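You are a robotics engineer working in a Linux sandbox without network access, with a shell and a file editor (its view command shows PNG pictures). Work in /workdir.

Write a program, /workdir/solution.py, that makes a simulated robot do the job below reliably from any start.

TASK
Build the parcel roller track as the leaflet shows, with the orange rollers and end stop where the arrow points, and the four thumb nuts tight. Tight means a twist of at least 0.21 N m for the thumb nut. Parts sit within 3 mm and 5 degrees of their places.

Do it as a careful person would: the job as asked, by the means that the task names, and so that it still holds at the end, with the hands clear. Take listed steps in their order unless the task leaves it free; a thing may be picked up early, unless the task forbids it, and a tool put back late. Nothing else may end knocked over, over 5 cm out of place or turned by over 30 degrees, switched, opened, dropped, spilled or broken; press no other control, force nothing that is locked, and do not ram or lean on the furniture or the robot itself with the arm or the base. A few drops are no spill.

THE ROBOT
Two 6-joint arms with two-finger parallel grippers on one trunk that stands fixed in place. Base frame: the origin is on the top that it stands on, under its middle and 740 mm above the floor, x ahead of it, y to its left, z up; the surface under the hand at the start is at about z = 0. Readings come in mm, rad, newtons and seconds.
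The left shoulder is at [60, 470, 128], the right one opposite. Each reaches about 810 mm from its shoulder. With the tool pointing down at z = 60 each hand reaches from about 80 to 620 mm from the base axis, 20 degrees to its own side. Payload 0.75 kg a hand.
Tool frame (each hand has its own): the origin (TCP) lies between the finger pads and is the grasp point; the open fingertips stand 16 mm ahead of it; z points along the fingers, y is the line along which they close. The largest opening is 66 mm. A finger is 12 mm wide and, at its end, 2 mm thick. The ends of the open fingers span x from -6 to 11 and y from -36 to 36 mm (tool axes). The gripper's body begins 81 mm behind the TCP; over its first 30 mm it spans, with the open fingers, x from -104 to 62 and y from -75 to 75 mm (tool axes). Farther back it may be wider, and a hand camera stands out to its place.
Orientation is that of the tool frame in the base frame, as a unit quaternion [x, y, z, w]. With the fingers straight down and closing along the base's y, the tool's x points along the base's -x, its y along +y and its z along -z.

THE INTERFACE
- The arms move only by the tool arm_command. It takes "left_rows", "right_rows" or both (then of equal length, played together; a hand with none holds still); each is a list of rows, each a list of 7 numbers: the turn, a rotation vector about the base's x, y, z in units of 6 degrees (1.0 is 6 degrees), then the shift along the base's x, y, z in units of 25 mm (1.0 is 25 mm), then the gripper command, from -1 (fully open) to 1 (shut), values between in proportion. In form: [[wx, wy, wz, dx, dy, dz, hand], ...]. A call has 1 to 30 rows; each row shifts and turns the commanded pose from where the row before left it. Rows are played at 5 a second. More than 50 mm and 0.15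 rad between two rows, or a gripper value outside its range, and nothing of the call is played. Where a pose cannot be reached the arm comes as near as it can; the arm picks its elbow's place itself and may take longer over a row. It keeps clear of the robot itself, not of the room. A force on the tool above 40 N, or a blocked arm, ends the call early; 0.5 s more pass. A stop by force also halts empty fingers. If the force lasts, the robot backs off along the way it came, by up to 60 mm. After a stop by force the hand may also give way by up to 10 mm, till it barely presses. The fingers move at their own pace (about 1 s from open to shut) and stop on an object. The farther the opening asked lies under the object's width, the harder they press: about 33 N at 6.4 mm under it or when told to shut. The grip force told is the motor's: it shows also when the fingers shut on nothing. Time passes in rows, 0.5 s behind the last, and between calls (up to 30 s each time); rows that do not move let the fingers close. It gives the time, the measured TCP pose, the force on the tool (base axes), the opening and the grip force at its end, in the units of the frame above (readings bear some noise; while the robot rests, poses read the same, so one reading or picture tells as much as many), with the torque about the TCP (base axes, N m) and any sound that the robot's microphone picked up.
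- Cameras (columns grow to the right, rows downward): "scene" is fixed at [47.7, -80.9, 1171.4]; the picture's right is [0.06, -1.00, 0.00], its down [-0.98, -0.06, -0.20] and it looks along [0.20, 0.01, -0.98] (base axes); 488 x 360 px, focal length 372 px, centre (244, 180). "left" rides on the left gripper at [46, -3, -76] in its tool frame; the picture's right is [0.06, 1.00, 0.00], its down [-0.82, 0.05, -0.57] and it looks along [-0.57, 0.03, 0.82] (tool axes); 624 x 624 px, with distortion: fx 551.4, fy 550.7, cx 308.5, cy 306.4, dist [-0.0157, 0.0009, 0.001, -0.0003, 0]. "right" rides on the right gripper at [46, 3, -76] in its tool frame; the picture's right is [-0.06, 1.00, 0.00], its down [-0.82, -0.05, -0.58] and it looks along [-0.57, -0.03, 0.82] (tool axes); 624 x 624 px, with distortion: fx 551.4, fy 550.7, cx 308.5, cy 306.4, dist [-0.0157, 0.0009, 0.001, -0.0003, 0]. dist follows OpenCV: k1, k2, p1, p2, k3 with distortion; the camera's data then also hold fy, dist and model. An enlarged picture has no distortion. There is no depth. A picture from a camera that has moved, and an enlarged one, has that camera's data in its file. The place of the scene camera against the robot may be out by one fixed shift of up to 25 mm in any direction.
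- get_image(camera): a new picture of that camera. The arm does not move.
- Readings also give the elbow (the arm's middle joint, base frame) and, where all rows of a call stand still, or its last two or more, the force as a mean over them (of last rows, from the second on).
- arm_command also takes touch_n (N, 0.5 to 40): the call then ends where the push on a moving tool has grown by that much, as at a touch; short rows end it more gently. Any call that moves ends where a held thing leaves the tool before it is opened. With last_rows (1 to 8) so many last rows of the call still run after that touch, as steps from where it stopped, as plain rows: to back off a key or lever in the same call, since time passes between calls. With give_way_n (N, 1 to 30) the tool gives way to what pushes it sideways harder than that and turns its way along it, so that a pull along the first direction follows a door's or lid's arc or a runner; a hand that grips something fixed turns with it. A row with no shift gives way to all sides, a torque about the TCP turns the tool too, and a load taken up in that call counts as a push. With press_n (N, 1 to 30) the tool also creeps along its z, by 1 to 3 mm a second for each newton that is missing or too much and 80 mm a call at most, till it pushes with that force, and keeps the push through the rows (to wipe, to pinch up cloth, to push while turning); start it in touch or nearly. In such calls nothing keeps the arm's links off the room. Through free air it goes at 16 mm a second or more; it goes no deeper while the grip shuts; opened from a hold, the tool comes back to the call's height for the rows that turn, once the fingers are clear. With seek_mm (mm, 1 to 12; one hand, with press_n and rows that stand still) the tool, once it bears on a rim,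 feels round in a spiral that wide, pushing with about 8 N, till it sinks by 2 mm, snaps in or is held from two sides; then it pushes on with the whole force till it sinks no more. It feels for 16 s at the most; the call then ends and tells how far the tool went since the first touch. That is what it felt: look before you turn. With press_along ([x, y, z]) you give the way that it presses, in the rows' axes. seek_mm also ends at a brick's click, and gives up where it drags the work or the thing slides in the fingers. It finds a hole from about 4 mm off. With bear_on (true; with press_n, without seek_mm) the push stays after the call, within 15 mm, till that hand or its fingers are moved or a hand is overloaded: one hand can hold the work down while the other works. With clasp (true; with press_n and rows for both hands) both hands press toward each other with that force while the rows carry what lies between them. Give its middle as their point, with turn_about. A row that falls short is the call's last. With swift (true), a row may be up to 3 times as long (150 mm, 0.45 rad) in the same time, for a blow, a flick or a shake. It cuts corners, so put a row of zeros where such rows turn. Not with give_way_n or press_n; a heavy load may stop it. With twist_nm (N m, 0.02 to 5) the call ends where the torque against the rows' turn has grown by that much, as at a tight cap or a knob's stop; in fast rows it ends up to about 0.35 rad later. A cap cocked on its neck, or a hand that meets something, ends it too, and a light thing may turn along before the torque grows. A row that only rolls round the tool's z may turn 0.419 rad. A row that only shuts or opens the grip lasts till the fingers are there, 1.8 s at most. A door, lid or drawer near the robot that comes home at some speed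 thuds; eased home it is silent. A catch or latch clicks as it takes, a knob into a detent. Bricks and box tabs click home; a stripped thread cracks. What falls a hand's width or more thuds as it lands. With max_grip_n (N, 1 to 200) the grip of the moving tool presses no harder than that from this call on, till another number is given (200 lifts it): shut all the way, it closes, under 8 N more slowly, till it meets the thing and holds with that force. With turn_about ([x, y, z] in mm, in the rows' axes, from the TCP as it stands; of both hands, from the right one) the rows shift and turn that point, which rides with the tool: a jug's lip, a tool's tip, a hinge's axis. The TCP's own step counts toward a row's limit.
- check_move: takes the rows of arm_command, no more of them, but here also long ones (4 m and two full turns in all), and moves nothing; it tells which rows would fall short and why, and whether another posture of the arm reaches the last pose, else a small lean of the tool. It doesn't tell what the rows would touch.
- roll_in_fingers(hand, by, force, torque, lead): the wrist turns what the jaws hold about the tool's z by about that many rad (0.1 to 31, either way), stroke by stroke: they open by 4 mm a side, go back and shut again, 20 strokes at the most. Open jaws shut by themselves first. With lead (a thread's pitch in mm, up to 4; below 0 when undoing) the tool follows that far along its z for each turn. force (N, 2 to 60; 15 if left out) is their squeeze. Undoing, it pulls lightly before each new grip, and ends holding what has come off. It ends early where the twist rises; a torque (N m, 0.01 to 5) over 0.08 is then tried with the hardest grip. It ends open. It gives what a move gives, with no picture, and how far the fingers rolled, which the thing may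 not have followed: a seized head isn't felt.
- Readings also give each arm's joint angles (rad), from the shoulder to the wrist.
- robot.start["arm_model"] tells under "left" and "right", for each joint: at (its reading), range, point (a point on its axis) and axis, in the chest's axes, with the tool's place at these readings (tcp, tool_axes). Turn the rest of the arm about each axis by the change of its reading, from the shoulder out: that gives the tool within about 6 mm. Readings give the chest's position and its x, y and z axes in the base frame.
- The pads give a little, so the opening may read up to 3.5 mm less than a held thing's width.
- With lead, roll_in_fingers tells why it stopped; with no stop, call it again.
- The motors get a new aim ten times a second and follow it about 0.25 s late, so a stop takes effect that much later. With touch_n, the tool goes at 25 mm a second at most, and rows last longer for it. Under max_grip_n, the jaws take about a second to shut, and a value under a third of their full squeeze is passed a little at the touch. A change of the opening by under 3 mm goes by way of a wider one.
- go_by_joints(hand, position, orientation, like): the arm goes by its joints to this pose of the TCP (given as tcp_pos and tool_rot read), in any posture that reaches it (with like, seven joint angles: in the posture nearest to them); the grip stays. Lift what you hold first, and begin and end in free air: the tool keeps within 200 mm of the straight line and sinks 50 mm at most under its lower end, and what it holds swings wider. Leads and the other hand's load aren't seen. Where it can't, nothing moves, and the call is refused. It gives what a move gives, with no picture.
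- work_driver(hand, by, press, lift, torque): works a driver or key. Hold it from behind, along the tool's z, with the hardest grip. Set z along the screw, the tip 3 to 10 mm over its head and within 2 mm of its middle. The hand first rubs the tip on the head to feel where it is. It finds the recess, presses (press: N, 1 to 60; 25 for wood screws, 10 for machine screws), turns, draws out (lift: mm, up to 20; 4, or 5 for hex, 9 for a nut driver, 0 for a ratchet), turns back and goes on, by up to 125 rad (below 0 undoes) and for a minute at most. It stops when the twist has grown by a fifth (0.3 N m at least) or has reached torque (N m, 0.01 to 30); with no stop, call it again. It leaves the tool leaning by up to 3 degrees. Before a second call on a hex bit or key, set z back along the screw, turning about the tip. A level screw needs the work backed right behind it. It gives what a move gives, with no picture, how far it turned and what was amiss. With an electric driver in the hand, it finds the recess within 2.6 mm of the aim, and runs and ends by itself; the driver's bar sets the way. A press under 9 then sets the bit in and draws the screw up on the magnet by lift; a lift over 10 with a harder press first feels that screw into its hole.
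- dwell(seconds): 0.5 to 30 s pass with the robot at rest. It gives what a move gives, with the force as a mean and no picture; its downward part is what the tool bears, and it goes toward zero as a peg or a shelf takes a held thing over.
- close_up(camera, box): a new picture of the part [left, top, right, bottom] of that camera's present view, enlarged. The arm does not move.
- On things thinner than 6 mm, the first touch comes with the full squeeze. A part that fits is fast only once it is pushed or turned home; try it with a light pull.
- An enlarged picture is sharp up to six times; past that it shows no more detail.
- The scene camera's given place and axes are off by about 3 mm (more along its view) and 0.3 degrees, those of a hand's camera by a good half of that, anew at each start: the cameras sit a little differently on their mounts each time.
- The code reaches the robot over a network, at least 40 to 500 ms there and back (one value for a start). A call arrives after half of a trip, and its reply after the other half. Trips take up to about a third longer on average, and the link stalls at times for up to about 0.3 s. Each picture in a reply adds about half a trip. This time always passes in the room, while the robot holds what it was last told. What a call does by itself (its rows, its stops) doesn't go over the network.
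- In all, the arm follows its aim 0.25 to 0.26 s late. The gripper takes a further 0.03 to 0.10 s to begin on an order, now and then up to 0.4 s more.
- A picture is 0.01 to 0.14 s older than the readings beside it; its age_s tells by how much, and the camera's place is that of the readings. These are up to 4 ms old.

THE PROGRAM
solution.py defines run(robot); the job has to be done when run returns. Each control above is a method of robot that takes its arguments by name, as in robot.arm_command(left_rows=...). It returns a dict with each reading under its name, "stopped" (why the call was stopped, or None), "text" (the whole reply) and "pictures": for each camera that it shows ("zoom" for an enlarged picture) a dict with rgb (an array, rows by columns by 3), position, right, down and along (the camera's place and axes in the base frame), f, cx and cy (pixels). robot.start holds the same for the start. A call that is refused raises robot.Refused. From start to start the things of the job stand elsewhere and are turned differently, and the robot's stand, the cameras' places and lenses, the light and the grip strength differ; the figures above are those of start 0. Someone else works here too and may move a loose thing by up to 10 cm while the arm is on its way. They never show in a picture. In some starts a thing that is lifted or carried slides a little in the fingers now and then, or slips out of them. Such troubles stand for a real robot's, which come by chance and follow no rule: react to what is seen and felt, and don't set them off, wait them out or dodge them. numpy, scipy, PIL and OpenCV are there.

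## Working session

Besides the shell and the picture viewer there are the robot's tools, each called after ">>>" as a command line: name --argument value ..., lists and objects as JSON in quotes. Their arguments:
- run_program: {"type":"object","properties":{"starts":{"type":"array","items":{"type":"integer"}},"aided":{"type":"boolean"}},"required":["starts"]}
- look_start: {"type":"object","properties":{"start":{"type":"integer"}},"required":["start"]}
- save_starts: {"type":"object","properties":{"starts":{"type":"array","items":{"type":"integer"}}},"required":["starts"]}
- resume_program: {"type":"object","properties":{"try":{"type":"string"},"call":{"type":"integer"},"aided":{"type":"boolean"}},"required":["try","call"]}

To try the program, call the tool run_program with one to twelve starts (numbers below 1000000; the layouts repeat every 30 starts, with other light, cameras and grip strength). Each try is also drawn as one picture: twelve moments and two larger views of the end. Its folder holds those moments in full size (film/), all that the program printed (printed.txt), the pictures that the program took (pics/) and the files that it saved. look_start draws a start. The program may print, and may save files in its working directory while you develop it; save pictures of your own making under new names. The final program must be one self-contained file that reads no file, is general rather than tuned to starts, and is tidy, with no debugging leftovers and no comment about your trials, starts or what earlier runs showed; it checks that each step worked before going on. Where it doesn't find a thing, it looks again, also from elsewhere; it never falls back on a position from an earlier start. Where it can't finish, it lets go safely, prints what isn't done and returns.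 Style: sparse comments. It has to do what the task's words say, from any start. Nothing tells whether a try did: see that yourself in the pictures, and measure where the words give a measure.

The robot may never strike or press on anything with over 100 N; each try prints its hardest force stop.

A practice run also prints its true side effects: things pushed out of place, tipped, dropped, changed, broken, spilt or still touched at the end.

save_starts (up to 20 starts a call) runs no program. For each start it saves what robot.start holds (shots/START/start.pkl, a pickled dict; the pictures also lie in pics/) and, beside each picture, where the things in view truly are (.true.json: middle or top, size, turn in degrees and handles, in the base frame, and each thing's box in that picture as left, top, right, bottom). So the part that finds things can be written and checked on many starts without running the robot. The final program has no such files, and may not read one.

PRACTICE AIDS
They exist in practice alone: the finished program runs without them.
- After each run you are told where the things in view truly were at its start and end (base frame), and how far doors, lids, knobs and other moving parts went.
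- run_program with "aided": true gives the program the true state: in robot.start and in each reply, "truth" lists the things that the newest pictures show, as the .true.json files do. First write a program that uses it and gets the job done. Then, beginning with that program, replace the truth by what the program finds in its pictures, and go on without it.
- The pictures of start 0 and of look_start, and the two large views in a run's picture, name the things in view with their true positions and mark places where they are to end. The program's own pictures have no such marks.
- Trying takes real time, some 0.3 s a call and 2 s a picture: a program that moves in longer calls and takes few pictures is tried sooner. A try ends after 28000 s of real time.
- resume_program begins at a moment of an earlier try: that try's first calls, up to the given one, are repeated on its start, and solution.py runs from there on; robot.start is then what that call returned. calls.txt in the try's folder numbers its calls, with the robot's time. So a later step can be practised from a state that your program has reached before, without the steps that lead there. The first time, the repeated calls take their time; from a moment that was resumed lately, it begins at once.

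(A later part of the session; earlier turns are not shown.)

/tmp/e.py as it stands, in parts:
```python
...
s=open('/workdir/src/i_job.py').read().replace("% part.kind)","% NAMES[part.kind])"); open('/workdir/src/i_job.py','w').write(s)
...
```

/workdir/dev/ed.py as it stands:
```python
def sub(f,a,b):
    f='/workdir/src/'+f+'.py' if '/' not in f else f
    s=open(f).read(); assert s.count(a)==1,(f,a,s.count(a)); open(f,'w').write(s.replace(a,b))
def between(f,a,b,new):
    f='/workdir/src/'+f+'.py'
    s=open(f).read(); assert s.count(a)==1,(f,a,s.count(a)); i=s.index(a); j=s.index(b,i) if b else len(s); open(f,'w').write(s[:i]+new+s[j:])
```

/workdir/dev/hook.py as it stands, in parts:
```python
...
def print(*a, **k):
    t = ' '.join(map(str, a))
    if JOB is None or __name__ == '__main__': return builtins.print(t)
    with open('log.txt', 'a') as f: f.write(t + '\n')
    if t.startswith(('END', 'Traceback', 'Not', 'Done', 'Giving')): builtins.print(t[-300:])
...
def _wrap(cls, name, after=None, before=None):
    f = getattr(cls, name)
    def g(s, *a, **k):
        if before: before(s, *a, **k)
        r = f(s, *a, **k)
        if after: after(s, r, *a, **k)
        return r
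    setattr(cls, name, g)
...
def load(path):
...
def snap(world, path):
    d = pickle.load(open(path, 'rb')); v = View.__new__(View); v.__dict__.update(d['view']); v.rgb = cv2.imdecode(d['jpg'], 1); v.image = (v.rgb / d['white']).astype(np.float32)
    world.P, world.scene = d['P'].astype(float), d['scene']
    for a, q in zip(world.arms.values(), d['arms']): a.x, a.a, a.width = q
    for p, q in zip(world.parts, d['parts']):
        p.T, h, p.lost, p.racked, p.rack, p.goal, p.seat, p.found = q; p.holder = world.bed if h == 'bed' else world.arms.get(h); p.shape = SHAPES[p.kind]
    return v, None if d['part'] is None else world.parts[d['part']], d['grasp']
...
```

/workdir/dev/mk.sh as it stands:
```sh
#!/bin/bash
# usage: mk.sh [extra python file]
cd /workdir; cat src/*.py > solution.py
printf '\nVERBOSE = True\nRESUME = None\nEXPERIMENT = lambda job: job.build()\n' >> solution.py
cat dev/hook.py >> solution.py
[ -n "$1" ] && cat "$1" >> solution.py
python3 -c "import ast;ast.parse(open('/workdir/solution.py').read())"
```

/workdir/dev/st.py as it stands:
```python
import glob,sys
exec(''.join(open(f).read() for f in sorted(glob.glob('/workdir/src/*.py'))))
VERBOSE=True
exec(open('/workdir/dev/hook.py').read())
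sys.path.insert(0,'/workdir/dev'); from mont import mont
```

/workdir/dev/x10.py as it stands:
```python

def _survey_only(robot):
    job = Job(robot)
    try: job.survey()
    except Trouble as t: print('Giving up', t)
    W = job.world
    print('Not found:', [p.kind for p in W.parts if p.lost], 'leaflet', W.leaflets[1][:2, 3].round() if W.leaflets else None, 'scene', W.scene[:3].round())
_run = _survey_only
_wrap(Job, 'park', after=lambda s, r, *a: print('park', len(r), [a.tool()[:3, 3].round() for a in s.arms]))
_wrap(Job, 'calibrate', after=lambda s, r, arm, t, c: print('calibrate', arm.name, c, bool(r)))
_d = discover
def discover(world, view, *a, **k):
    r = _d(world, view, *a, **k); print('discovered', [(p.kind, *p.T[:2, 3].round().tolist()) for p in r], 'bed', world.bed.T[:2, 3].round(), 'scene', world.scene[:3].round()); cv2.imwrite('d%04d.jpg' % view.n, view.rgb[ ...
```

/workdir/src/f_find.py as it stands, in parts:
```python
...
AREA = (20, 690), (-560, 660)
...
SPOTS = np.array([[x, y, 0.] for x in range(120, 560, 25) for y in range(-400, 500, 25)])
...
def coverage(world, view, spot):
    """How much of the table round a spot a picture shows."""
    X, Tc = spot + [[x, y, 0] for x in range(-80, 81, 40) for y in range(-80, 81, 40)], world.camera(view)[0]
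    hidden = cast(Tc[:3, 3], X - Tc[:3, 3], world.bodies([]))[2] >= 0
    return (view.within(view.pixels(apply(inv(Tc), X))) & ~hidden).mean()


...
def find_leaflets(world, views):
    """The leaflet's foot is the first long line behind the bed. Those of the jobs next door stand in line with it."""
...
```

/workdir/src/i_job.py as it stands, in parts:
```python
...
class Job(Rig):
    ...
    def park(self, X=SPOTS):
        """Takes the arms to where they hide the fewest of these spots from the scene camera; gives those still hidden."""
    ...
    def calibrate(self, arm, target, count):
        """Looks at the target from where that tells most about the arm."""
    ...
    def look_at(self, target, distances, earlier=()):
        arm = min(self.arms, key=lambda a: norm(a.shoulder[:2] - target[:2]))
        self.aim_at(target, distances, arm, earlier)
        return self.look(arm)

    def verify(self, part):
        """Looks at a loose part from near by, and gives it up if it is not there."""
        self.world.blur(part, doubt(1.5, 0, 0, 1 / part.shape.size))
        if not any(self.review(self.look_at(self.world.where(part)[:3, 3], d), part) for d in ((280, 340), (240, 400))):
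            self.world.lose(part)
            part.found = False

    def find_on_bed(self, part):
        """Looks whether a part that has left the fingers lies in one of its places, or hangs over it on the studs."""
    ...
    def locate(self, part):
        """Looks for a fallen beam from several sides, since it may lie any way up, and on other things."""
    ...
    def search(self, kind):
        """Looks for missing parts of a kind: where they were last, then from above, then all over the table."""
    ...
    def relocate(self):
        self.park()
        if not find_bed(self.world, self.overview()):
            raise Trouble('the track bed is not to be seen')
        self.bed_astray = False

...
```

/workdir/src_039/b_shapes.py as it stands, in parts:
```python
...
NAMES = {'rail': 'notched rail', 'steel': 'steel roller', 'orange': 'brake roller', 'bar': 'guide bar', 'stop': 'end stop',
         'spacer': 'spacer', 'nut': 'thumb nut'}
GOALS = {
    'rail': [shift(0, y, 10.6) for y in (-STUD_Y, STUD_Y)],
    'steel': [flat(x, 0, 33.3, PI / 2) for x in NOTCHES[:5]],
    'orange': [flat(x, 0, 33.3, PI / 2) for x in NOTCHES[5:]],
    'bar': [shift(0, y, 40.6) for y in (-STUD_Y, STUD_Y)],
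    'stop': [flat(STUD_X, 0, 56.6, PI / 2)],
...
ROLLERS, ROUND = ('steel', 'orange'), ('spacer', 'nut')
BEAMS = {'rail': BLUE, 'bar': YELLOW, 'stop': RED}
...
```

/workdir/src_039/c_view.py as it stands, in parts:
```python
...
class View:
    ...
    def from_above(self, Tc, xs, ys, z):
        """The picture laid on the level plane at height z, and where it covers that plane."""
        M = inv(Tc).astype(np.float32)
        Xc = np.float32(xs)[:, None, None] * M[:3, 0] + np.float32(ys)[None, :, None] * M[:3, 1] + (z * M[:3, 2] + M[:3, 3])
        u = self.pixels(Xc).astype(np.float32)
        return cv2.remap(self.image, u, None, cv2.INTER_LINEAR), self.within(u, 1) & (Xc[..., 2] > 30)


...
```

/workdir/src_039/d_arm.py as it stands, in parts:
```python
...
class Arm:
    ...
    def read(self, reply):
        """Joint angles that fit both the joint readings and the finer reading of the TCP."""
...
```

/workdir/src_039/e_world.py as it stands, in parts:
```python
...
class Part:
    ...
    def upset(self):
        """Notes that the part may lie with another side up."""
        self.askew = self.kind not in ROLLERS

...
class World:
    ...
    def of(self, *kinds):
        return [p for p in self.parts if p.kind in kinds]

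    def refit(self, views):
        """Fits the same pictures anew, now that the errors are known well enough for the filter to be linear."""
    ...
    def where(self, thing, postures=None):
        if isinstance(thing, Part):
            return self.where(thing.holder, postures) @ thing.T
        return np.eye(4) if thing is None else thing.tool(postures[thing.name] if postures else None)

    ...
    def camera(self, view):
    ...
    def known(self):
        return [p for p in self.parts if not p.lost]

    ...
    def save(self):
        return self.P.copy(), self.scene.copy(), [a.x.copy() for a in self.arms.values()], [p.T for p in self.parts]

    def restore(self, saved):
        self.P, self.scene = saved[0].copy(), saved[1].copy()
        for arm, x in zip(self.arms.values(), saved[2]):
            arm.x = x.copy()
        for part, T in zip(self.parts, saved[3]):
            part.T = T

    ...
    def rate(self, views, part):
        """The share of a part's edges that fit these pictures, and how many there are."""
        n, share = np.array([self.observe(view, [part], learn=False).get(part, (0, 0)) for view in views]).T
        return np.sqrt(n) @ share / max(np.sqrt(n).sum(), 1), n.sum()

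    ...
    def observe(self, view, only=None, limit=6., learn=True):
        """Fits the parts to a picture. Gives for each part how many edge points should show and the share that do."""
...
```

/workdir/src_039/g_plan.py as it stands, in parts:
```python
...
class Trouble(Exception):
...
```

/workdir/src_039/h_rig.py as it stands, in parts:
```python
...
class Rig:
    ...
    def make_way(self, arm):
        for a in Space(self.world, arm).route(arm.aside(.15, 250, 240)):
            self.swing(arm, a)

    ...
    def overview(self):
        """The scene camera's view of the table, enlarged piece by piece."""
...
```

>>> run_program --starts '[1043,1031,1086,1133,1004,1101]' --aided true

```text
start 1043: the program ran to its end; ended at 158 s after 59 calls; force stops 0; side effects: none; picture: runs/050_start1043/film.png
truly, at the start (base frame, mm): track bed middle [191.0, 40.0, 39.0], turned -94.0 degrees; notched rail middle [381.0, 256.0, 15.0], turned 0.0 degrees; guide bar middle [427.0, 296.0, 8.0], turned 2.0 degrees; spacer middle [357.0, -108.0, 6.0], turned 82.0 degrees; notched rail middle [218.0, -203.0, 15.0], turned 1.0 degrees; guide bar middle [452.0, -267.0, 8.0], turned -6.0 degrees; spacer middle [389.0, 29.0, 6.0], turned 97.0 degrees; end stop middle [441.0, 58.0, 12.0], turned -174.0 degrees; steel roller middle [257.0, 400.0, 24.0], turned 0.0 degrees; steel roller middle [257.0, -380.0, 24.0], turned 0.0 degrees; steel roller middle [369.0, 400.0, 24.0], turned 0.0 degrees; steel roller middle [371.0, -380.0, 24.0], turned 0.0 degrees; steel roller middle [425.0, 400.0, 24.0], turned 0.0 degrees; brake roller middle [315.0, 400.0, 24.0], turned 0.0 degrees; brake roller middle [313.0, -380.0, 24.0], turned 0.0 degrees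; thumb nut middle [433.0, 205.0, 8.0], turned -81.0 degrees
truly, at the end (base frame, mm): track bed middle [191.0, 40.0, 39.0], turned -94.0 degrees; notched rail middle [381.0, 256.0, 15.0], turned 0.0 degrees; guide bar middle [427.0, 296.0, 8.0], turned 2.0 degrees; spacer middle [357.0, -108.0, 6.0], turned 82.0 degrees; notched rail middle [218.0, -203.0, 15.0], turned 1.0 degrees; guide bar middle [452.0, -267.0, 8.0], turned -6.0 degrees; spacer middle [389.0, 29.0, 6.0], turned 97.0 degrees; end stop middle [441.0, 58.0, 12.0], turned -174.0 degrees; steel roller middle [257.0, 400.0, 24.0], turned 0.0 degrees; steel roller middle [257.0, -380.0, 24.0], turned 0.0 degrees; steel roller middle [369.0, 400.0, 24.0], turned 0.0 degrees; steel roller middle [371.0, -380.0, 24.0], turned 0.0 degrees; steel roller middle [425.0, 400.0, 24.0], turned 0.0 degrees; brake roller middle [315.0, 400.0, 24.0], turned 0.0 degrees; brake roller middle [313.0, -380.0, 24.0], turned 0.0 degrees; thumb nut middle [433.0, 205.0, 8.0], turned -81.0 degrees
Not found: ['bar', 'steel', 'steel', 'nut', 'nut', 'nut'] leaflet [530.  11.] scene [-4.  3.  9.]
END call 59 t 157.7 cpu 68 MB 267

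start 1031: the program ran to its end; ended at 141 s after 67 calls; force stops 0; side effects: none; picture: runs/050_start1031/film.png
truly, at the start (base frame, mm): track bed middle [295.0, -4.0, 39.0], turned -86.0 degrees; notched rail middle [377.0, 253.0, 15.0], turned 0.0 degrees; guide bar middle [368.0, 292.0, 8.0], turned 0.0 degrees; spacer middle [441.0, 156.0, 6.0], turned 119.0 degrees; notched rail middle [381.0, -215.0, 15.0], turned 0.0 degrees; guide bar middle [245.0, -262.0, 8.0], turned 175.0 degrees; spacer middle [132.0, -40.0, 6.0], turned 118.0 degrees; end stop middle [488.0, -36.0, 12.0], turned 5.0 degrees; steel roller middle [257.0, 400.0, 24.0], turned 0.0 degrees; steel roller middle [369.0, 400.0, 24.0], turned 0.0 degrees; steel roller middle [371.0, -380.0, 24.0], turned 0.0 degrees; steel roller middle [425.0, 400.0, 24.0], turned 0.0 degrees; brake roller middle [315.0, 400.0, 24.0], turned 0.0 degrees; thumb nut middle [373.0, 203.0, 8.0], turned -5.0 degrees; thumb nut middle [411.0, 62.0, 8.0], turned 90.0 degrees; thumb nut middle [427.0, -150.0, 8.0], turned 85.0 degrees
truly, at the end (base frame, mm): track bed middle [295.0, -4.0, 39.0], turned -86.0 degrees; notched rail middle [377.0, 253.0, 15.0], turned 0.0 degrees; guide bar middle [368.0, 292.0, 8.0], turned 0.0 degrees; spacer middle [441.0, 156.0, 6.0], turned 119.0 degrees; notched rail middle [381.0, -215.0, 15.0], turned 0.0 degrees; guide bar middle [245.0, -262.0, 8.0], turned 175.0 degrees; end stop middle [488.0, -36.0, 12.0], turned 5.0 degrees; steel roller middle [257.0, 400.0, 24.0], turned 0.0 degrees; steel roller middle [257.0, -380.0, 24.0], turned 0.0 degrees; steel roller middle [369.0, 400.0, 24.0], turned 0.0 degrees; steel roller middle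 [371.0, -380.0, 24.0], turned 0.0 degrees; steel roller middle [425.0, 400.0, 24.0], turned 0.0 degrees; brake roller middle [315.0, 400.0, 24.0], turned 0.0 degrees; brake roller middle [313.0, -380.0, 24.0], turned 0.0 degrees; thumb nut middle [373.0, 203.0, 8.0], turned -5.0 degrees; thumb nut middle [411.0, 62.0, 8.0], turned 90.0 degrees
Not found: ['bar', 'steel', 'steel', 'nut', 'nut'] leaflet [534. -19.] scene [13.  2.  9.]
END call 67 t 140.4 cpu 71 MB 275

start 1086: the program ran to its end; ended at 106 s after 66 calls; force stops 0; side effects: none; picture: runs/050_start1086/film.png
truly, at the start (base frame, mm): track bed middle [293.0, 2.0, 39.0], turned -88.0 degrees; notched rail middle [274.0, 224.0, 15.0], turned 4.0 degrees; guide bar middle [400.0, 302.0, 8.0], turned -2.0 degrees; spacer middle [101.0, 64.0, 6.0], turned 119.0 degrees; notched rail middle [343.0, -232.0, 15.0], turned -1.0 degrees; guide bar middle [437.0, -281.0, 8.0], turned -1.0 degrees; spacer middle [436.0, 112.0, 6.0], turned -160.0 degrees; end stop middle [491.0, 7.0, 12.0], turned -5.0 degrees; steel roller middle [257.0, 400.0, 24.0], turned 0.0 degrees; steel roller middle [257.0, -380.0, 24.0], turned 0.0 degrees; steel roller middle [369.0, 400.0, 24.0], turned 0.0 degrees; steel roller middle [371.0, -380.0, 24.0], turned 0.0 degrees; steel roller middle [425.0, 400.0, 24.0], turned 0.0 degrees; brake roller middle [315.0, 400.0, 24.0], turned 0.0 degrees; brake roller middle [313.0, -380.0, 24.0], turned 0.0 degrees; thumb nut middle [612.0, 329.0, 8.0], turned -19.0 degrees
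truly, at the end (base frame, mm): track bed middle [293.0, 2.0, 39.0], turned -88.0 degrees; notched rail middle [274.0, 224.0, 15.0], turned 4.0 degrees; guide bar middle [400.0, 302.0, 8.0], turned -2.0 degrees; notched rail middle [343.0, -232.0, 15.0], turned -1.0 degrees; guide bar middle [437.0, -281.0, 8.0], turned -1.0 degrees; spacer middle [436.0, 112.0, 6.0], turned -160.0 degrees; end stop middle [491.0, 7.0, 12.0], turned -5.0 degrees; steel roller middle [257.0, 400.0, 24.0], turned 0.0 degrees; steel roller middle [257.0, -380.0, 24.0], turned 0.0 degrees; steel roller middle [369.0, 400.0, 24.0], turned 0.0 degrees; steel roller middle [371.0, -380.0, 24.0], turned 0.0 degrees; steel roller middle [425.0, 400.0, 24.0], turned 0.0 degrees; brake roller middle [315.0, 400.0, 24.0], turned 0.0 degrees; brake roller middle [313.0, -380.0, 24.0], turned 0.0 degrees; thumb nut middle [612.0, 329.0, 8.0], turned -19.0 degrees; thumb nut middle [422.0, -162.0, 8.0], turned 17.0 degrees
Not found: [] leaflet [534.   8.] scene [-15.   4.  11.]
END call 66 t 105.7 cpu 29 MB 248

start 1133: the program ran to its end; ended at 117 s after 59 calls; force stops 0; side effects: none; picture: runs/050_start1133/film.png
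truly, at the start (base frame, mm): track bed middle [191.0, 41.0, 39.0], turned -94.0 degrees; notched rail middle [380.0, 256.0, 15.0], turned 0.0 degrees; guide bar middle [427.0, 296.0, 8.0], turned 2.0 degrees; spacer middle [357.0, -108.0, 6.0], turned 82.0 degrees; notched rail middle [218.0, -203.0, 15.0], turned 1.0 degrees; guide bar middle [452.0, -267.0, 8.0], turned -6.0 degrees; spacer middle [389.0, 30.0, 6.0], turned 97.0 degrees; end stop middle [441.0, 58.0, 12.0], turned -174.0 degrees; steel roller middle [257.0, 400.0, 24.0], turned 0.0 degrees; steel roller middle [257.0, -380.0, 24.0], turned 0.0 degrees; steel roller middle [369.0, 400.0, 24.0], turned 0.0 degrees; steel roller middle [371.0, -380.0, 24.0], turned 0.0 degrees; steel roller middle [425.0, 400.0, 24.0], turned 0.0 degrees; brake roller middle [315.0, 400.0, 24.0], turned 0.0 degrees; brake roller middle [313.0, -380.0, 24.0], turned 0.0 degrees; thumb nut middle [433.0, 205.0, 8.0], turned -81.0 degrees
truly, at the end (base frame, mm): track bed middle [191.0, 41.0, 39.0], turned -94.0 degrees; notched rail middle [380.0, 256.0, 15.0], turned 0.0 degrees; guide bar middle [427.0, 296.0, 8.0], turned 2.0 degrees; spacer middle [357.0, -108.0, 6.0], turned 82.0 degrees; notched rail middle [218.0, -203.0, 15.0], turned 1.0 degrees; guide bar middle [452.0, -267.0, 8.0], turned -6.0 degrees; spacer middle [389.0, 30.0, 6.0], turned 97.0 degrees; end stop middle [441.0, 58.0, 12.0], turned -174.0 degrees; steel roller middle [257.0, 400.0, 24.0], turned 0.0 degrees; steel roller middle [257.0, -380.0, 24.0], turned 0.0 degrees; steel roller middle [369.0, 400.0, 24.0], turned 0.0 degrees; steel roller middle [371.0, -380.0, 24.0], turned 0.0 degrees; steel roller middle [425.0, 400.0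, 24.0], turned 0.0 degrees; brake roller middle [315.0, 400.0, 24.0], turned 0.0 degrees; brake roller middle [313.0, -380.0, 24.0], turned 0.0 degrees; thumb nut middle [433.0, 205.0, 8.0], turned -81.0 degrees
Not found: [] leaflet [538. -62.] scene [13.  6.  7.]
END call 59 t 117.1 cpu 34 MB 256

start 1004: the program ran to its end; ended at 122 s after 61 calls; force stops 0; side effects: none; picture: runs/050_start1004/film.png
truly, at the start (base frame, mm): track bed middle [183.0, 26.0, 39.0], turned -106.0 degrees; notched rail middle [381.0, 235.0, 15.0], turned 0.0 degrees; guide bar middle [196.0, 283.0, 8.0], turned -1.0 degrees; spacer middle [330.0, -101.0, 6.0], turned 50.0 degrees; notched rail middle [399.0, -223.0, 15.0], turned 2.0 degrees; guide bar middle [280.0, -275.0, 8.0], turned -174.0 degrees; spacer middle [401.0, 186.0, 6.0], turned -19.0 degrees; end stop middle [456.0, -19.0, 12.0], turned 3.0 degrees; steel roller middle [257.0, 400.0, 24.0], turned 0.0 degrees; steel roller middle [257.0, -380.0, 24.0], turned 0.0 degrees; steel roller middle [369.0, 400.0, 24.0], turned 0.0 degrees; steel roller middle [371.0, -380.0, 24.0], turned 0.0 degrees; steel roller middle [425.0, 400.0, 24.0], turned 0.0 degrees; brake roller middle [315.0, 400.0, 24.0], turned 0.0 degrees; brake roller middle [313.0, -380.0, 24.0], turned 0.0 degrees; thumb nut middle [458.0, 194.0, 8.0], turned 80.0 degrees
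truly, at the end (base frame, mm): track bed middle [183.0, 26.0, 39.0], turned -106.0 degrees; notched rail middle [381.0, 235.0, 15.0], turned 0.0 degrees; guide bar middle [196.0, 283.0, 8.0], turned -1.0 degrees; spacer middle [330.0, -101.0, 6.0], turned 50.0 degrees; notched rail middle [399.0, -223.0, 15.0], turned 2.0 degrees; guide bar middle [280.0, -275.0, 8.0], turned -174.0 degrees; spacer middle [401.0, 186.0, 6.0], turned -19.0 degrees; end stop middle [456.0, -19.0, 12.0], turned 3.0 degrees; steel roller middle [257.0, 400.0, 24.0], turned 0.0 degrees; steel roller middle [257.0, -380.0, 24.0], turned 0.0 degrees; steel roller middle [369.0, 400.0, 24.0], turned 0.0 degrees; steel roller middle [371.0, -380.0, 24.0], turned 0.0 degrees; steel roller middle [425.0, 400.0, 24.0], turned 0.0 degrees; brake roller middle [315.0, 400.0, 24.0], turned 0.0 degrees; brake roller middle [313.0, -380.0, 24.0], turned 0.0 degrees; thumb nut middle [458.0, 194.0, 8.0], turned 80.0 degrees
Not found: ['bar'] leaflet [547.   2.] scene [-9. -4. 14.]
END call 61 t 121.7 cpu 33 MB 263

start 1101: the program ran to its end; ended at 121 s after 55 calls; force stops 0; side effects: none; picture: runs/050_start1101/film.png
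truly, at the start (base frame, mm): track bed middle [247.0, 10.0, 39.0], turned 86.0 degrees; notched rail middle [360.0, 252.0, 15.0], turned -1.0 degrees; guide bar middle [342.0, 296.0, 8.0], turned -2.0 degrees; spacer middle [430.0, 4.0, 6.0], turned 40.0 degrees; notched rail middle [365.0, -223.0, 15.0], turned -1.0 degrees; guide bar middle [361.0, -279.0, 8.0], turned 1.0 degrees; spacer middle [443.0, 82.0, 6.0], turned -62.0 degrees; end stop middle [496.0, 49.0, 12.0], turned 1.0 degrees; steel roller middle [257.0, 400.0, 24.0], turned 0.0 degrees; steel roller middle [257.0, -380.0, 24.0], turned 0.0 degrees; steel roller middle [369.0, 400.0, 24.0], turned 0.0 degrees; steel roller middle [371.0, -380.0, 24.0], turned 0.0 degrees; steel roller middle [425.0, 400.0, 24.0], turned 0.0 degrees; brake roller middle [315.0, 400.0, 24.0], turned 0.0 degrees; brake roller middle [313.0, -380.0, 24.0], turned 0.0 degrees; thumb nut middle [397.0, 146.0, 8.0], turned 25.0 degrees
truly, at the end (base frame, mm): track bed middle [247.0, 10.0, 39.0], turned 86.0 degrees; notched rail middle [360.0, 252.0, 15.0], turned -1.0 degrees; guide bar middle [342.0, 296.0, 8.0], turned -2.0 degrees; spacer middle [430.0, 4.0, 6.0], turned 40.0 degrees; notched rail middle [365.0, -223.0, 15.0], turned -1.0 degrees; guide bar middle [361.0, -279.0, 8.0], turned 1.0 degrees; spacer middle [443.0, 82.0, 6.0], turned -62.0 degrees; end stop middle [496.0, 49.0, 12.0], turned 1.0 degrees; steel roller middle [257.0, 400.0, 24.0], turned 0.0 degrees; steel roller middle [257.0, -380.0, 24.0], turned 0.0 degrees; steel roller middle [369.0, 400.0, 24.0], turned 0.0 degrees; steel roller middle [371.0, -380.0, 24.0], turned 0.0 degrees; steel roller middle [425.0, 400.0, 24.0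], turned 0.0 degrees; brake roller middle [315.0, 400.0, 24.0], turned 0.0 degrees; brake roller middle [313.0, -380.0, 24.0], turned 0.0 degrees; thumb nut middle [397.0, 146.0, 8.0], turned 25.0 degrees
Not found: ['bar'] leaflet [530.  11.] scene [-13.   9.  -2.]
END call 55 t 120.3 cpu 37 MB 261
```

```bash
cd /workdir; for s in 1043 1031 1086 1133 1004 1101; do echo "## $s"; grep -E "^(park|calib|disc)|^   v" runs/050_start$s/log.txt | sed 's/calibrate/c/; s/\.0,/,/g; s/\.0)/)/g' | cut -c1-330 | awk '/^c /{printf "%s; ", $0; next} /^   v/{printf "%s ", $3; next} {print}'; done
```

```text
## 1043
park 75 [array([279., 538., 288.]), array([  60., -699.,  286.])]
sh0.00 discovered [('bed', 184, 40), ('rail', 210, -201), ('rail', 373, 257), ('bar', 420, 296), ('stop', 433, 60), ('orange', 308, 400), ('orange', 310, -414), ('steel', 419, 400), ('steel', 250, 400), ('steel', 363, 400), ('spacer', 382, 30), ('spacer', 349, -107)] bed [184.  40.] scene [1. 2. 4.]
park 66 [array([ 60., 698., 293.]), array([  59., -700.,  289.])]
sh0.86 discovered [('nut', 393, -51)] bed [185.  40.] scene [0. 2. 4.]
park 64 [array([472., 598., 287.]), array([  59., -701.,  291.])]
sh0.86 discovered [] bed [185.  40.] scene [0. 2. 4.]
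sh0.79 c left 0 True; sh0.50 c left 1 True; sh0.83 c left 2 True; sh0.72 c left 3 True; sh0.70 c left 4 True; sh0.75 c left 5 True; sh0.79 c left 6 True; sh0.77 c right 0 True; sh0.91 c right 1 True; sh0.81 c right 2 True; sh0.77 c right 3 True; sh0.78 c right 4 True; sh0.81 c right 5 True; sh0.86 c right 6 True; sh0.79 sh0.57 sh0.80 sh0.78 sh0.71 sh0.74 sh0.75 sh0.74 sh0.91 sh0.80 sh0.77 sh0.79 sh0.81 sh0.86 sh0.86 sh0.86 sh0.86 discovered [] bed [197.  40.] scene [-4.  3.  9.]
discovered [] bed [197.  40.] scene [-4.  3.  9.]
discovered [] bed [197.  40.] scene [-4.  3.  9.]
## 1031
park 189 [array([280., 537., 290.]), array([  62., -700.,  287.])]
sh0.00 discovered [('bed', 306, 2), ('bar', 378, 299), ('stop', 499, -28), ('orange', 324, 407), ('orange', 341, -444), ('steel', 274, 390), ('steel', 435, 407), ('steel', 379, 399)] bed [306.   2.] scene [-0.  3. 12.]
park 71 [array([325., 807., 289.]), array([  62., -698.,  286.])]
sh0.81 discovered [('rail', 388, 262), ('nut', 422, 70), ('spacer', 452, 164), ('spacer', 144, -32)] bed [306.   3.] scene [-1.  3. 11.]
park 71 [array([ 59., 703., 290.]), array([  61., -698.,  286.])]
sh0.74 discovered [] bed [306.   3.] scene [-0.  2. 12.]
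sh0.84 c left 0 True; sh0.65 c left 1 True; sh0.78 c left 2 True; sh0.78 c left 3 True; sh0.77 c left 4 True; sh0.78 c left 5 True; sh0.84 c left 6 True; sh0.70 c right 0 True; sh0.78 c right 1 True; sh0.78 c right 2 True; sh0.80 c right 3 True; sh0.56 c right 4 True; sh0.76 c right 5 True; sh0.87 c right 6 True; sh0.80 sh0.24 sh0.55 sh0.69 sh0.65 sh0.61 sh0.84 sh0.68 sh0.68 sh0.71 sh0.68 sh0.50 sh0.67 sh0.78 sh0.70 sh0.63 sh0.62 discovered [('rail', 380, -212), ('nut', 510, -356)] bed [293.  -2.] scene [13.  2.  9.]
discovered [] bed [293.  -2.] scene [13.  2.  9.]
discovered [] bed [293.  -2.] scene [13.  2.  9.]
## 1086
park 204 [array([ 60., 699., 289.]), array([ 471., -599.,  287.])]
sh0.00 discovered [('bed', 297, 5), ('rail', 348, -231), ('rail', 277, 226), ('bar', 441, -279), ('bar', 403, 304), ('orange', 318, -379), ('orange', 316, 402), ('steel', 376, -376), ('steel', 263, -379), ('steel', 371, 404), ('steel', 260, 405), ('steel', 427, 404), ('nut', 614, 331), ('spacer', 104, 65), ('spacer', 440, 114)] bed [29
park 68 [array([ 60., 698., 288.]), array([ 280., -402.,  288.])]
sh0.80 discovered [('stop', 495, 5), ('nut', 427, -164), ('nut', 427, -84)] bed [297.   1.] scene [ 4.  2. 10.]
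park 38 [array([ 59., 698., 288.]), array([  59., -898.,  290.])]
sh0.82 discovered [('nut', 487, 169)] bed [297.   1.] scene [ 4.  2. 10.]
sh0.75 c left 0 True; sh0.75 c left 1 True; sh0.79 c left 2 True; sh0.79 c left 3 True; sh0.71 c left 4 True; sh0.78 c left 5 True; sh0.68 c left 6 True; sh0.78 c right 0 True; sh0.85 c right 1 True; sh0.80 c right 2 True; sh0.76 c right 3 True; sh0.75 c right 4 True; sh0.78 c right 5 True; sh0.85 c right 6 True; sh0.81 sh0.43 sh0.78 sh0.81 sh0.71 sh0.78 sh0.78 sh0.76 sh0.84 sh0.81 sh0.73 sh0.74 sh0.77 sh0.84 sh0.80 sh0.77 sh0.82 discovered [] bed [291.   3.] scene [-15.   4.  11.]
discovered [] bed [291.   3.] scene [-15.   4.  11.]
discovered [] bed [291.   3.] scene [-15.   4.  11.]
## 1133
park 140 [array([ 59., 899., 288.]), array([  60., -699.,  286.])]
sh0.00 discovered [('bed', 211, 40), ('rail', 399, 257), ('rail', 238, -203), ('bar', 473, -266), ('stop', 460, 59), ('orange', 341, -407), ('steel', 460, 396), ('steel', 410, -404), ('steel', 279, -395), ('steel', 290, -546), ('nut', 452, 207), ('spacer', 409, 30)] bed [211.  40.] scene [-1.  2. 13.]
park 32 [array([280., 537., 292.]), array([  60., -700.,  290.])]
sh0.67 discovered [('bar', 444, 296), ('orange', 334, 397), ('steel', 274, 400), ('nut', 420, -52), ('nut', 512, -83), ('nut', 492, -163)] bed [210.  40.] scene [-0.  2. 13.]
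sh0.78 c left 0 True; sh0.81 c left 1 True; sh0.76 c left 2 True; sh0.69 c left 3 True; sh0.70 c left 4 True; sh0.83 c left 5 True; sh0.74 c left 6 True; sh0.63 c right 0 True; sh0.74 c right 1 True; sh0.91 c right 2 True; sh0.72 c right 3 True; sh0.46 c right 4 False; sh0.78 c right 4 True; sh0.78 c right 5 True; sh0.91 c right 6 True; sh0.82 sh0.80 sh0.80 sh0.69 sh0.69 sh0.82 sh0.75 sh0.65 sh0.75 sh0.91 sh0.77 sh0.76 sh0.78 sh0.91 sh0.83 sh0.70 discovered [('spacer', 365, -107)] bed [198.  40.] scene [13.  6.  7.]
discovered [] bed [198.  40.] scene [13.  6.  7.]
## 1004
park 36 [array([ 60., 699., 289.]), array([  59., -900.,  288.])]
sh0.00 discovered [('bed', 173, 15), ('rail', 390, -233), ('rail', 371, 224), ('bar', 272, -286), ('stop', 446, -30), ('orange', 306, -390), ('orange', 305, 402), ('steel', 358, 388), ('steel', 246, 388), ('steel', 414, 388), ('steel', 250, -391), ('steel', 363, -391), ('nut', 436, 110), ('nut', 394, 16), ('nut', 332, -37), ('nut', 447
park 29 [array([ 59., 698., 288.]), array([ 202., -650.,  291.])]
sh0.81 discovered [] bed [173.  16.] scene [1. 0. 6.]
sh0.76 c left 0 True; sh0.67 c left 1 True; sh0.83 c left 2 True; sh0.74 c left 3 True; sh0.73 c left 4 True; sh0.72 c left 5 True; sh0.80 c left 6 True; sh0.83 c right 0 True; sh0.55 c right 1 True; sh0.83 c right 2 True; sh0.75 c right 3 True; sh0.77 c right 4 True; sh0.75 c right 5 True; sh0.85 c right 6 True; sh0.89 sh0.73 sh0.80 sh0.76 sh0.81 sh0.72 sh0.76 sh0.84 sh0.64 sh0.82 sh0.76 sh0.77 sh0.74 sh0.85 sh0.85 sh0.82 discovered [] bed [185.  21.] scene [-9. -4. 14.]
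discovered [] bed [185.  21.] scene [-9. -4. 14.]
## 1101
park 86 [array([ 59., 700., 289.]), array([  59., -899.,  286.])]
sh0.00 discovered [('bed', 266, 16), ('rail', 379, 257), ('bar', 379, -275), ('stop', 515, 53), ('orange', 332, -375), ('orange', 334, 405), ('steel', 389, -375), ('steel', 277, 407), ('steel', 389, 407), ('steel', 448, 428), ('nut', 416, 150), ('nut', 428, -40), ('nut', 445, -154), ('nut', 491, 192), ('spacer', 462, 86), ('spacer', 44
park 32 [array([ 59., 699., 288.]), array([ 281., -537.,  291.])]
sh0.82 discovered [('steel', 276, -376)] bed [265.  15.] scene [ 1. -1.  8.]
sh0.81 c left 0 True; sh0.83 c left 1 True; sh0.71 c left 2 True; sh0.66 c left 3 True; sh0.71 c left 4 True; sh0.75 c left 5 True; sh0.79 c left 6 True; sh0.75 c right 0 True; sh0.89 c right 1 True; sh0.82 c right 2 True; sh0.78 c right 3 True; sh0.77 c right 4 True; sh0.72 c right 5 True; sh0.90 c right 6 True; sh0.83 sh0.45 sh0.73 sh0.69 sh0.69 sh0.75 sh0.80 sh0.75 sh0.88 sh0.81 sh0.82 sh0.79 sh0.76 sh0.89 sh0.83 sh0.80 discovered [('rail', 362, -224)] bed [242.   9.] scene [-13.   9.  -2.]
discovered [] bed [242.   9.] scene [-13.   9.  -2.]
```

```bash
cd /workdir; cat > dev/v4.py <<'EOF'
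exec(open('/workdir/dev/st.py').read())
ims = []
for run in sys.argv[1:]:
    J, n = load(sorted(glob.glob('runs/%s/state_*_end.pkl' % run))[-1]); W = J.world
    views = []
    for f in sorted(glob.glob('runs/%s/snap/*.pkl' % run)):
        W2 = J.world; keep = W.save(); ps = [(p.T, p.holder, p.lost, p.racked, p.rack, p.goal, p.seat, p.found) for p in W.parts]
        v, _, _ = snap(W, f); W.restore(keep)
        for p, q in zip(W.parts, ps): p.T, p.holder, p.lost, p.racked, p.rack, p.goal, p.seat, p.found = q
        if v.camera == 'scene': views.append(v)
    xs = np.arange(440., 640)
    im = np.max([v.from_above(W.camera(v)[0], xs, np.arange(-240., 260), 0)[0] for v in views], 0)
    im = np.clip(im * 170, 0, 255).astype(np.uint8)[:, :, ::-1].copy(); x = int(W.leaflets[1][0, 3] + 2 - 440); im[x, ::6] = 0, 0, 255
    ims.append(im)
cv2.imwrite('view/a.png', np.vstack([np.hstack(ims[:3]), np.hstack(ims[3:])]))
EOF
python3 dev/v4.py 050_start1043 050_start1031 050_start1086 050_start1133 050_start1004 050_start1101
```

```text
(no output)
```

View /workdir/view/a.png

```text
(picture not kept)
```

```bash
cd /workdir; cat > /tmp/e2.py <<'EOF'
exec(open('/workdir/dev/ed.py').read())
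between('i_job', "    def survey(self):", "    def calibrate(", '''    def find_from_afar(self):
        """Finds the bed, and most parts, with the scene camera; gives its pictures."""
        world, unseen, views = self.world, SPOTS, []
        while len(views) < 3 and (world.bed.lost or len(unseen) > .05 * len(SPOTS)):
            unseen = self.park(unseen if len(unseen) else SPOTS)
            views.append(self.overview())
            world.observe(views[-1])
            discover(world, views[-1])
        if world.bed.lost:
            raise Trouble('the track bed is not to be seen')
        find_leaflets(world, views)
        return views

    def survey(self):
        """Finds the parts, and learns from them where the arms and cameras truly are."""
        world, overviews, views = self.world, self.find_from_afar(), []
        for arm in self.arms:
            own = np.array([p.T[:3, 3] for p in world.known() if (p.T - world.bed.T)[1, 3] * arm.side > 0] or [world.bed.T[:3, 3]])
            middle, side = world.bed.T[:3, 3] * [1, 1, 0], np.array([0, arm.side, 0])
            targets = [middle, middle, middle + 70 * side, own.mean(0), own[(own @ side).argmax()] - 60 * side,
                       middle + 100 * side + [120, 0, 0], middle]
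            count = 0
            for target in targets * 2:
                view = self.calibrate(arm, target, count)
                views += [view] * bool(view)
                count += bool(view)
                if count == len(targets):
                    break
            else:
                raise Trouble('the %s camera does not show the parts' % arm.name)
            self.make_way(arm)
        world.refit(views + overviews)
        try:
            for part in world.known()[1:]:
                if world.rate(views, part)[0] < .4:
                    self.verify(part)
            self.search(*GOALS)
        except Trouble as trouble:
            print('Going on for now:', trouble)
        find_leaflets(world, overviews)

''')
between('i_job', "    def search(self, kind):", "    def relocate(", '''    def search(self, *kinds):
        """Looks for missing parts: where they were last, then with the scene camera, then all over the table."""
        world = self.world

        def missing():
            return [p for p in world.of(*kinds) if p.lost]

        def scan(x, y, distances=(330, 400)):
            view = self.look_at(np.array([x, y, 0.]), distances)
            world.observe(view)
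            area = np.clip([[x - 220, x + 220], [y - 220, y + 220]], *np.array(AREA).T[..., None])
            for part in discover(world, view, area, kinds):
                self.verify(part)

        for part in missing():
            if part.found and part.kind != 'nut':
                self.find_on_bed(part)
            if part.lost and part.askew and part.kind in BEAMS:
                self.locate(part)
            for distances in ((330, 380), (420, 480)) * part.found:
                if part.lost:
                    scan(*world.where(part)[:2, 3], distances)
        if missing():
            self.park()
            view = self.overview()
            world.observe(view)
            for part in discover(world, view, kinds=kinds):
                self.verify(part)
            spots = np.array([[x, y, 0.] for y in (0, -170, 170, -340, 340, 500, -480) for x in (140, 320, 500)])
            racks = [p.rack[:3, 3] for p in world.parts if p.rack is not None and set(missing()) & set(world.of(*ROLLERS))]
            for x, y, _ in racks[::2] + sorted(spots, key=lambda X: coverage(world, view, X)):
                if missing():
                    scan(x, y)
        for part in missing():
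            part.upset()
        if missing():
            world.ruled_out = []
            raise Trouble('the %s is not to be found' % NAMES[missing()[0].kind])

''')
EOF
python3 /tmp/e2.py; cat >> dev/x10.py <<'EOF'
_wrap(Job, 'verify', after=lambda s, r, p: print('verify', p.kind, p.T[:2, 3].round(), not p.lost))
_wrap(World, 'refit', after=lambda s, r, views: print('rates', [(p.kind, round(s.rate(views[:14], p)[0], 2)) for p in s.known()]))
EOF
sed -i 's/round(s.rate(views\[:14\], p)\[0\], 2)/float(round(s.rate(views[:14], p)[0], 2))/' dev/x10.py
dev/mk.sh dev/x10.py; python3 dev/names.py | grep -v "unused local"
```

```text
unused globals {'TABLE', 'finger_shape', 'run'}
stored, never read {'fit'}
longest line 140
```

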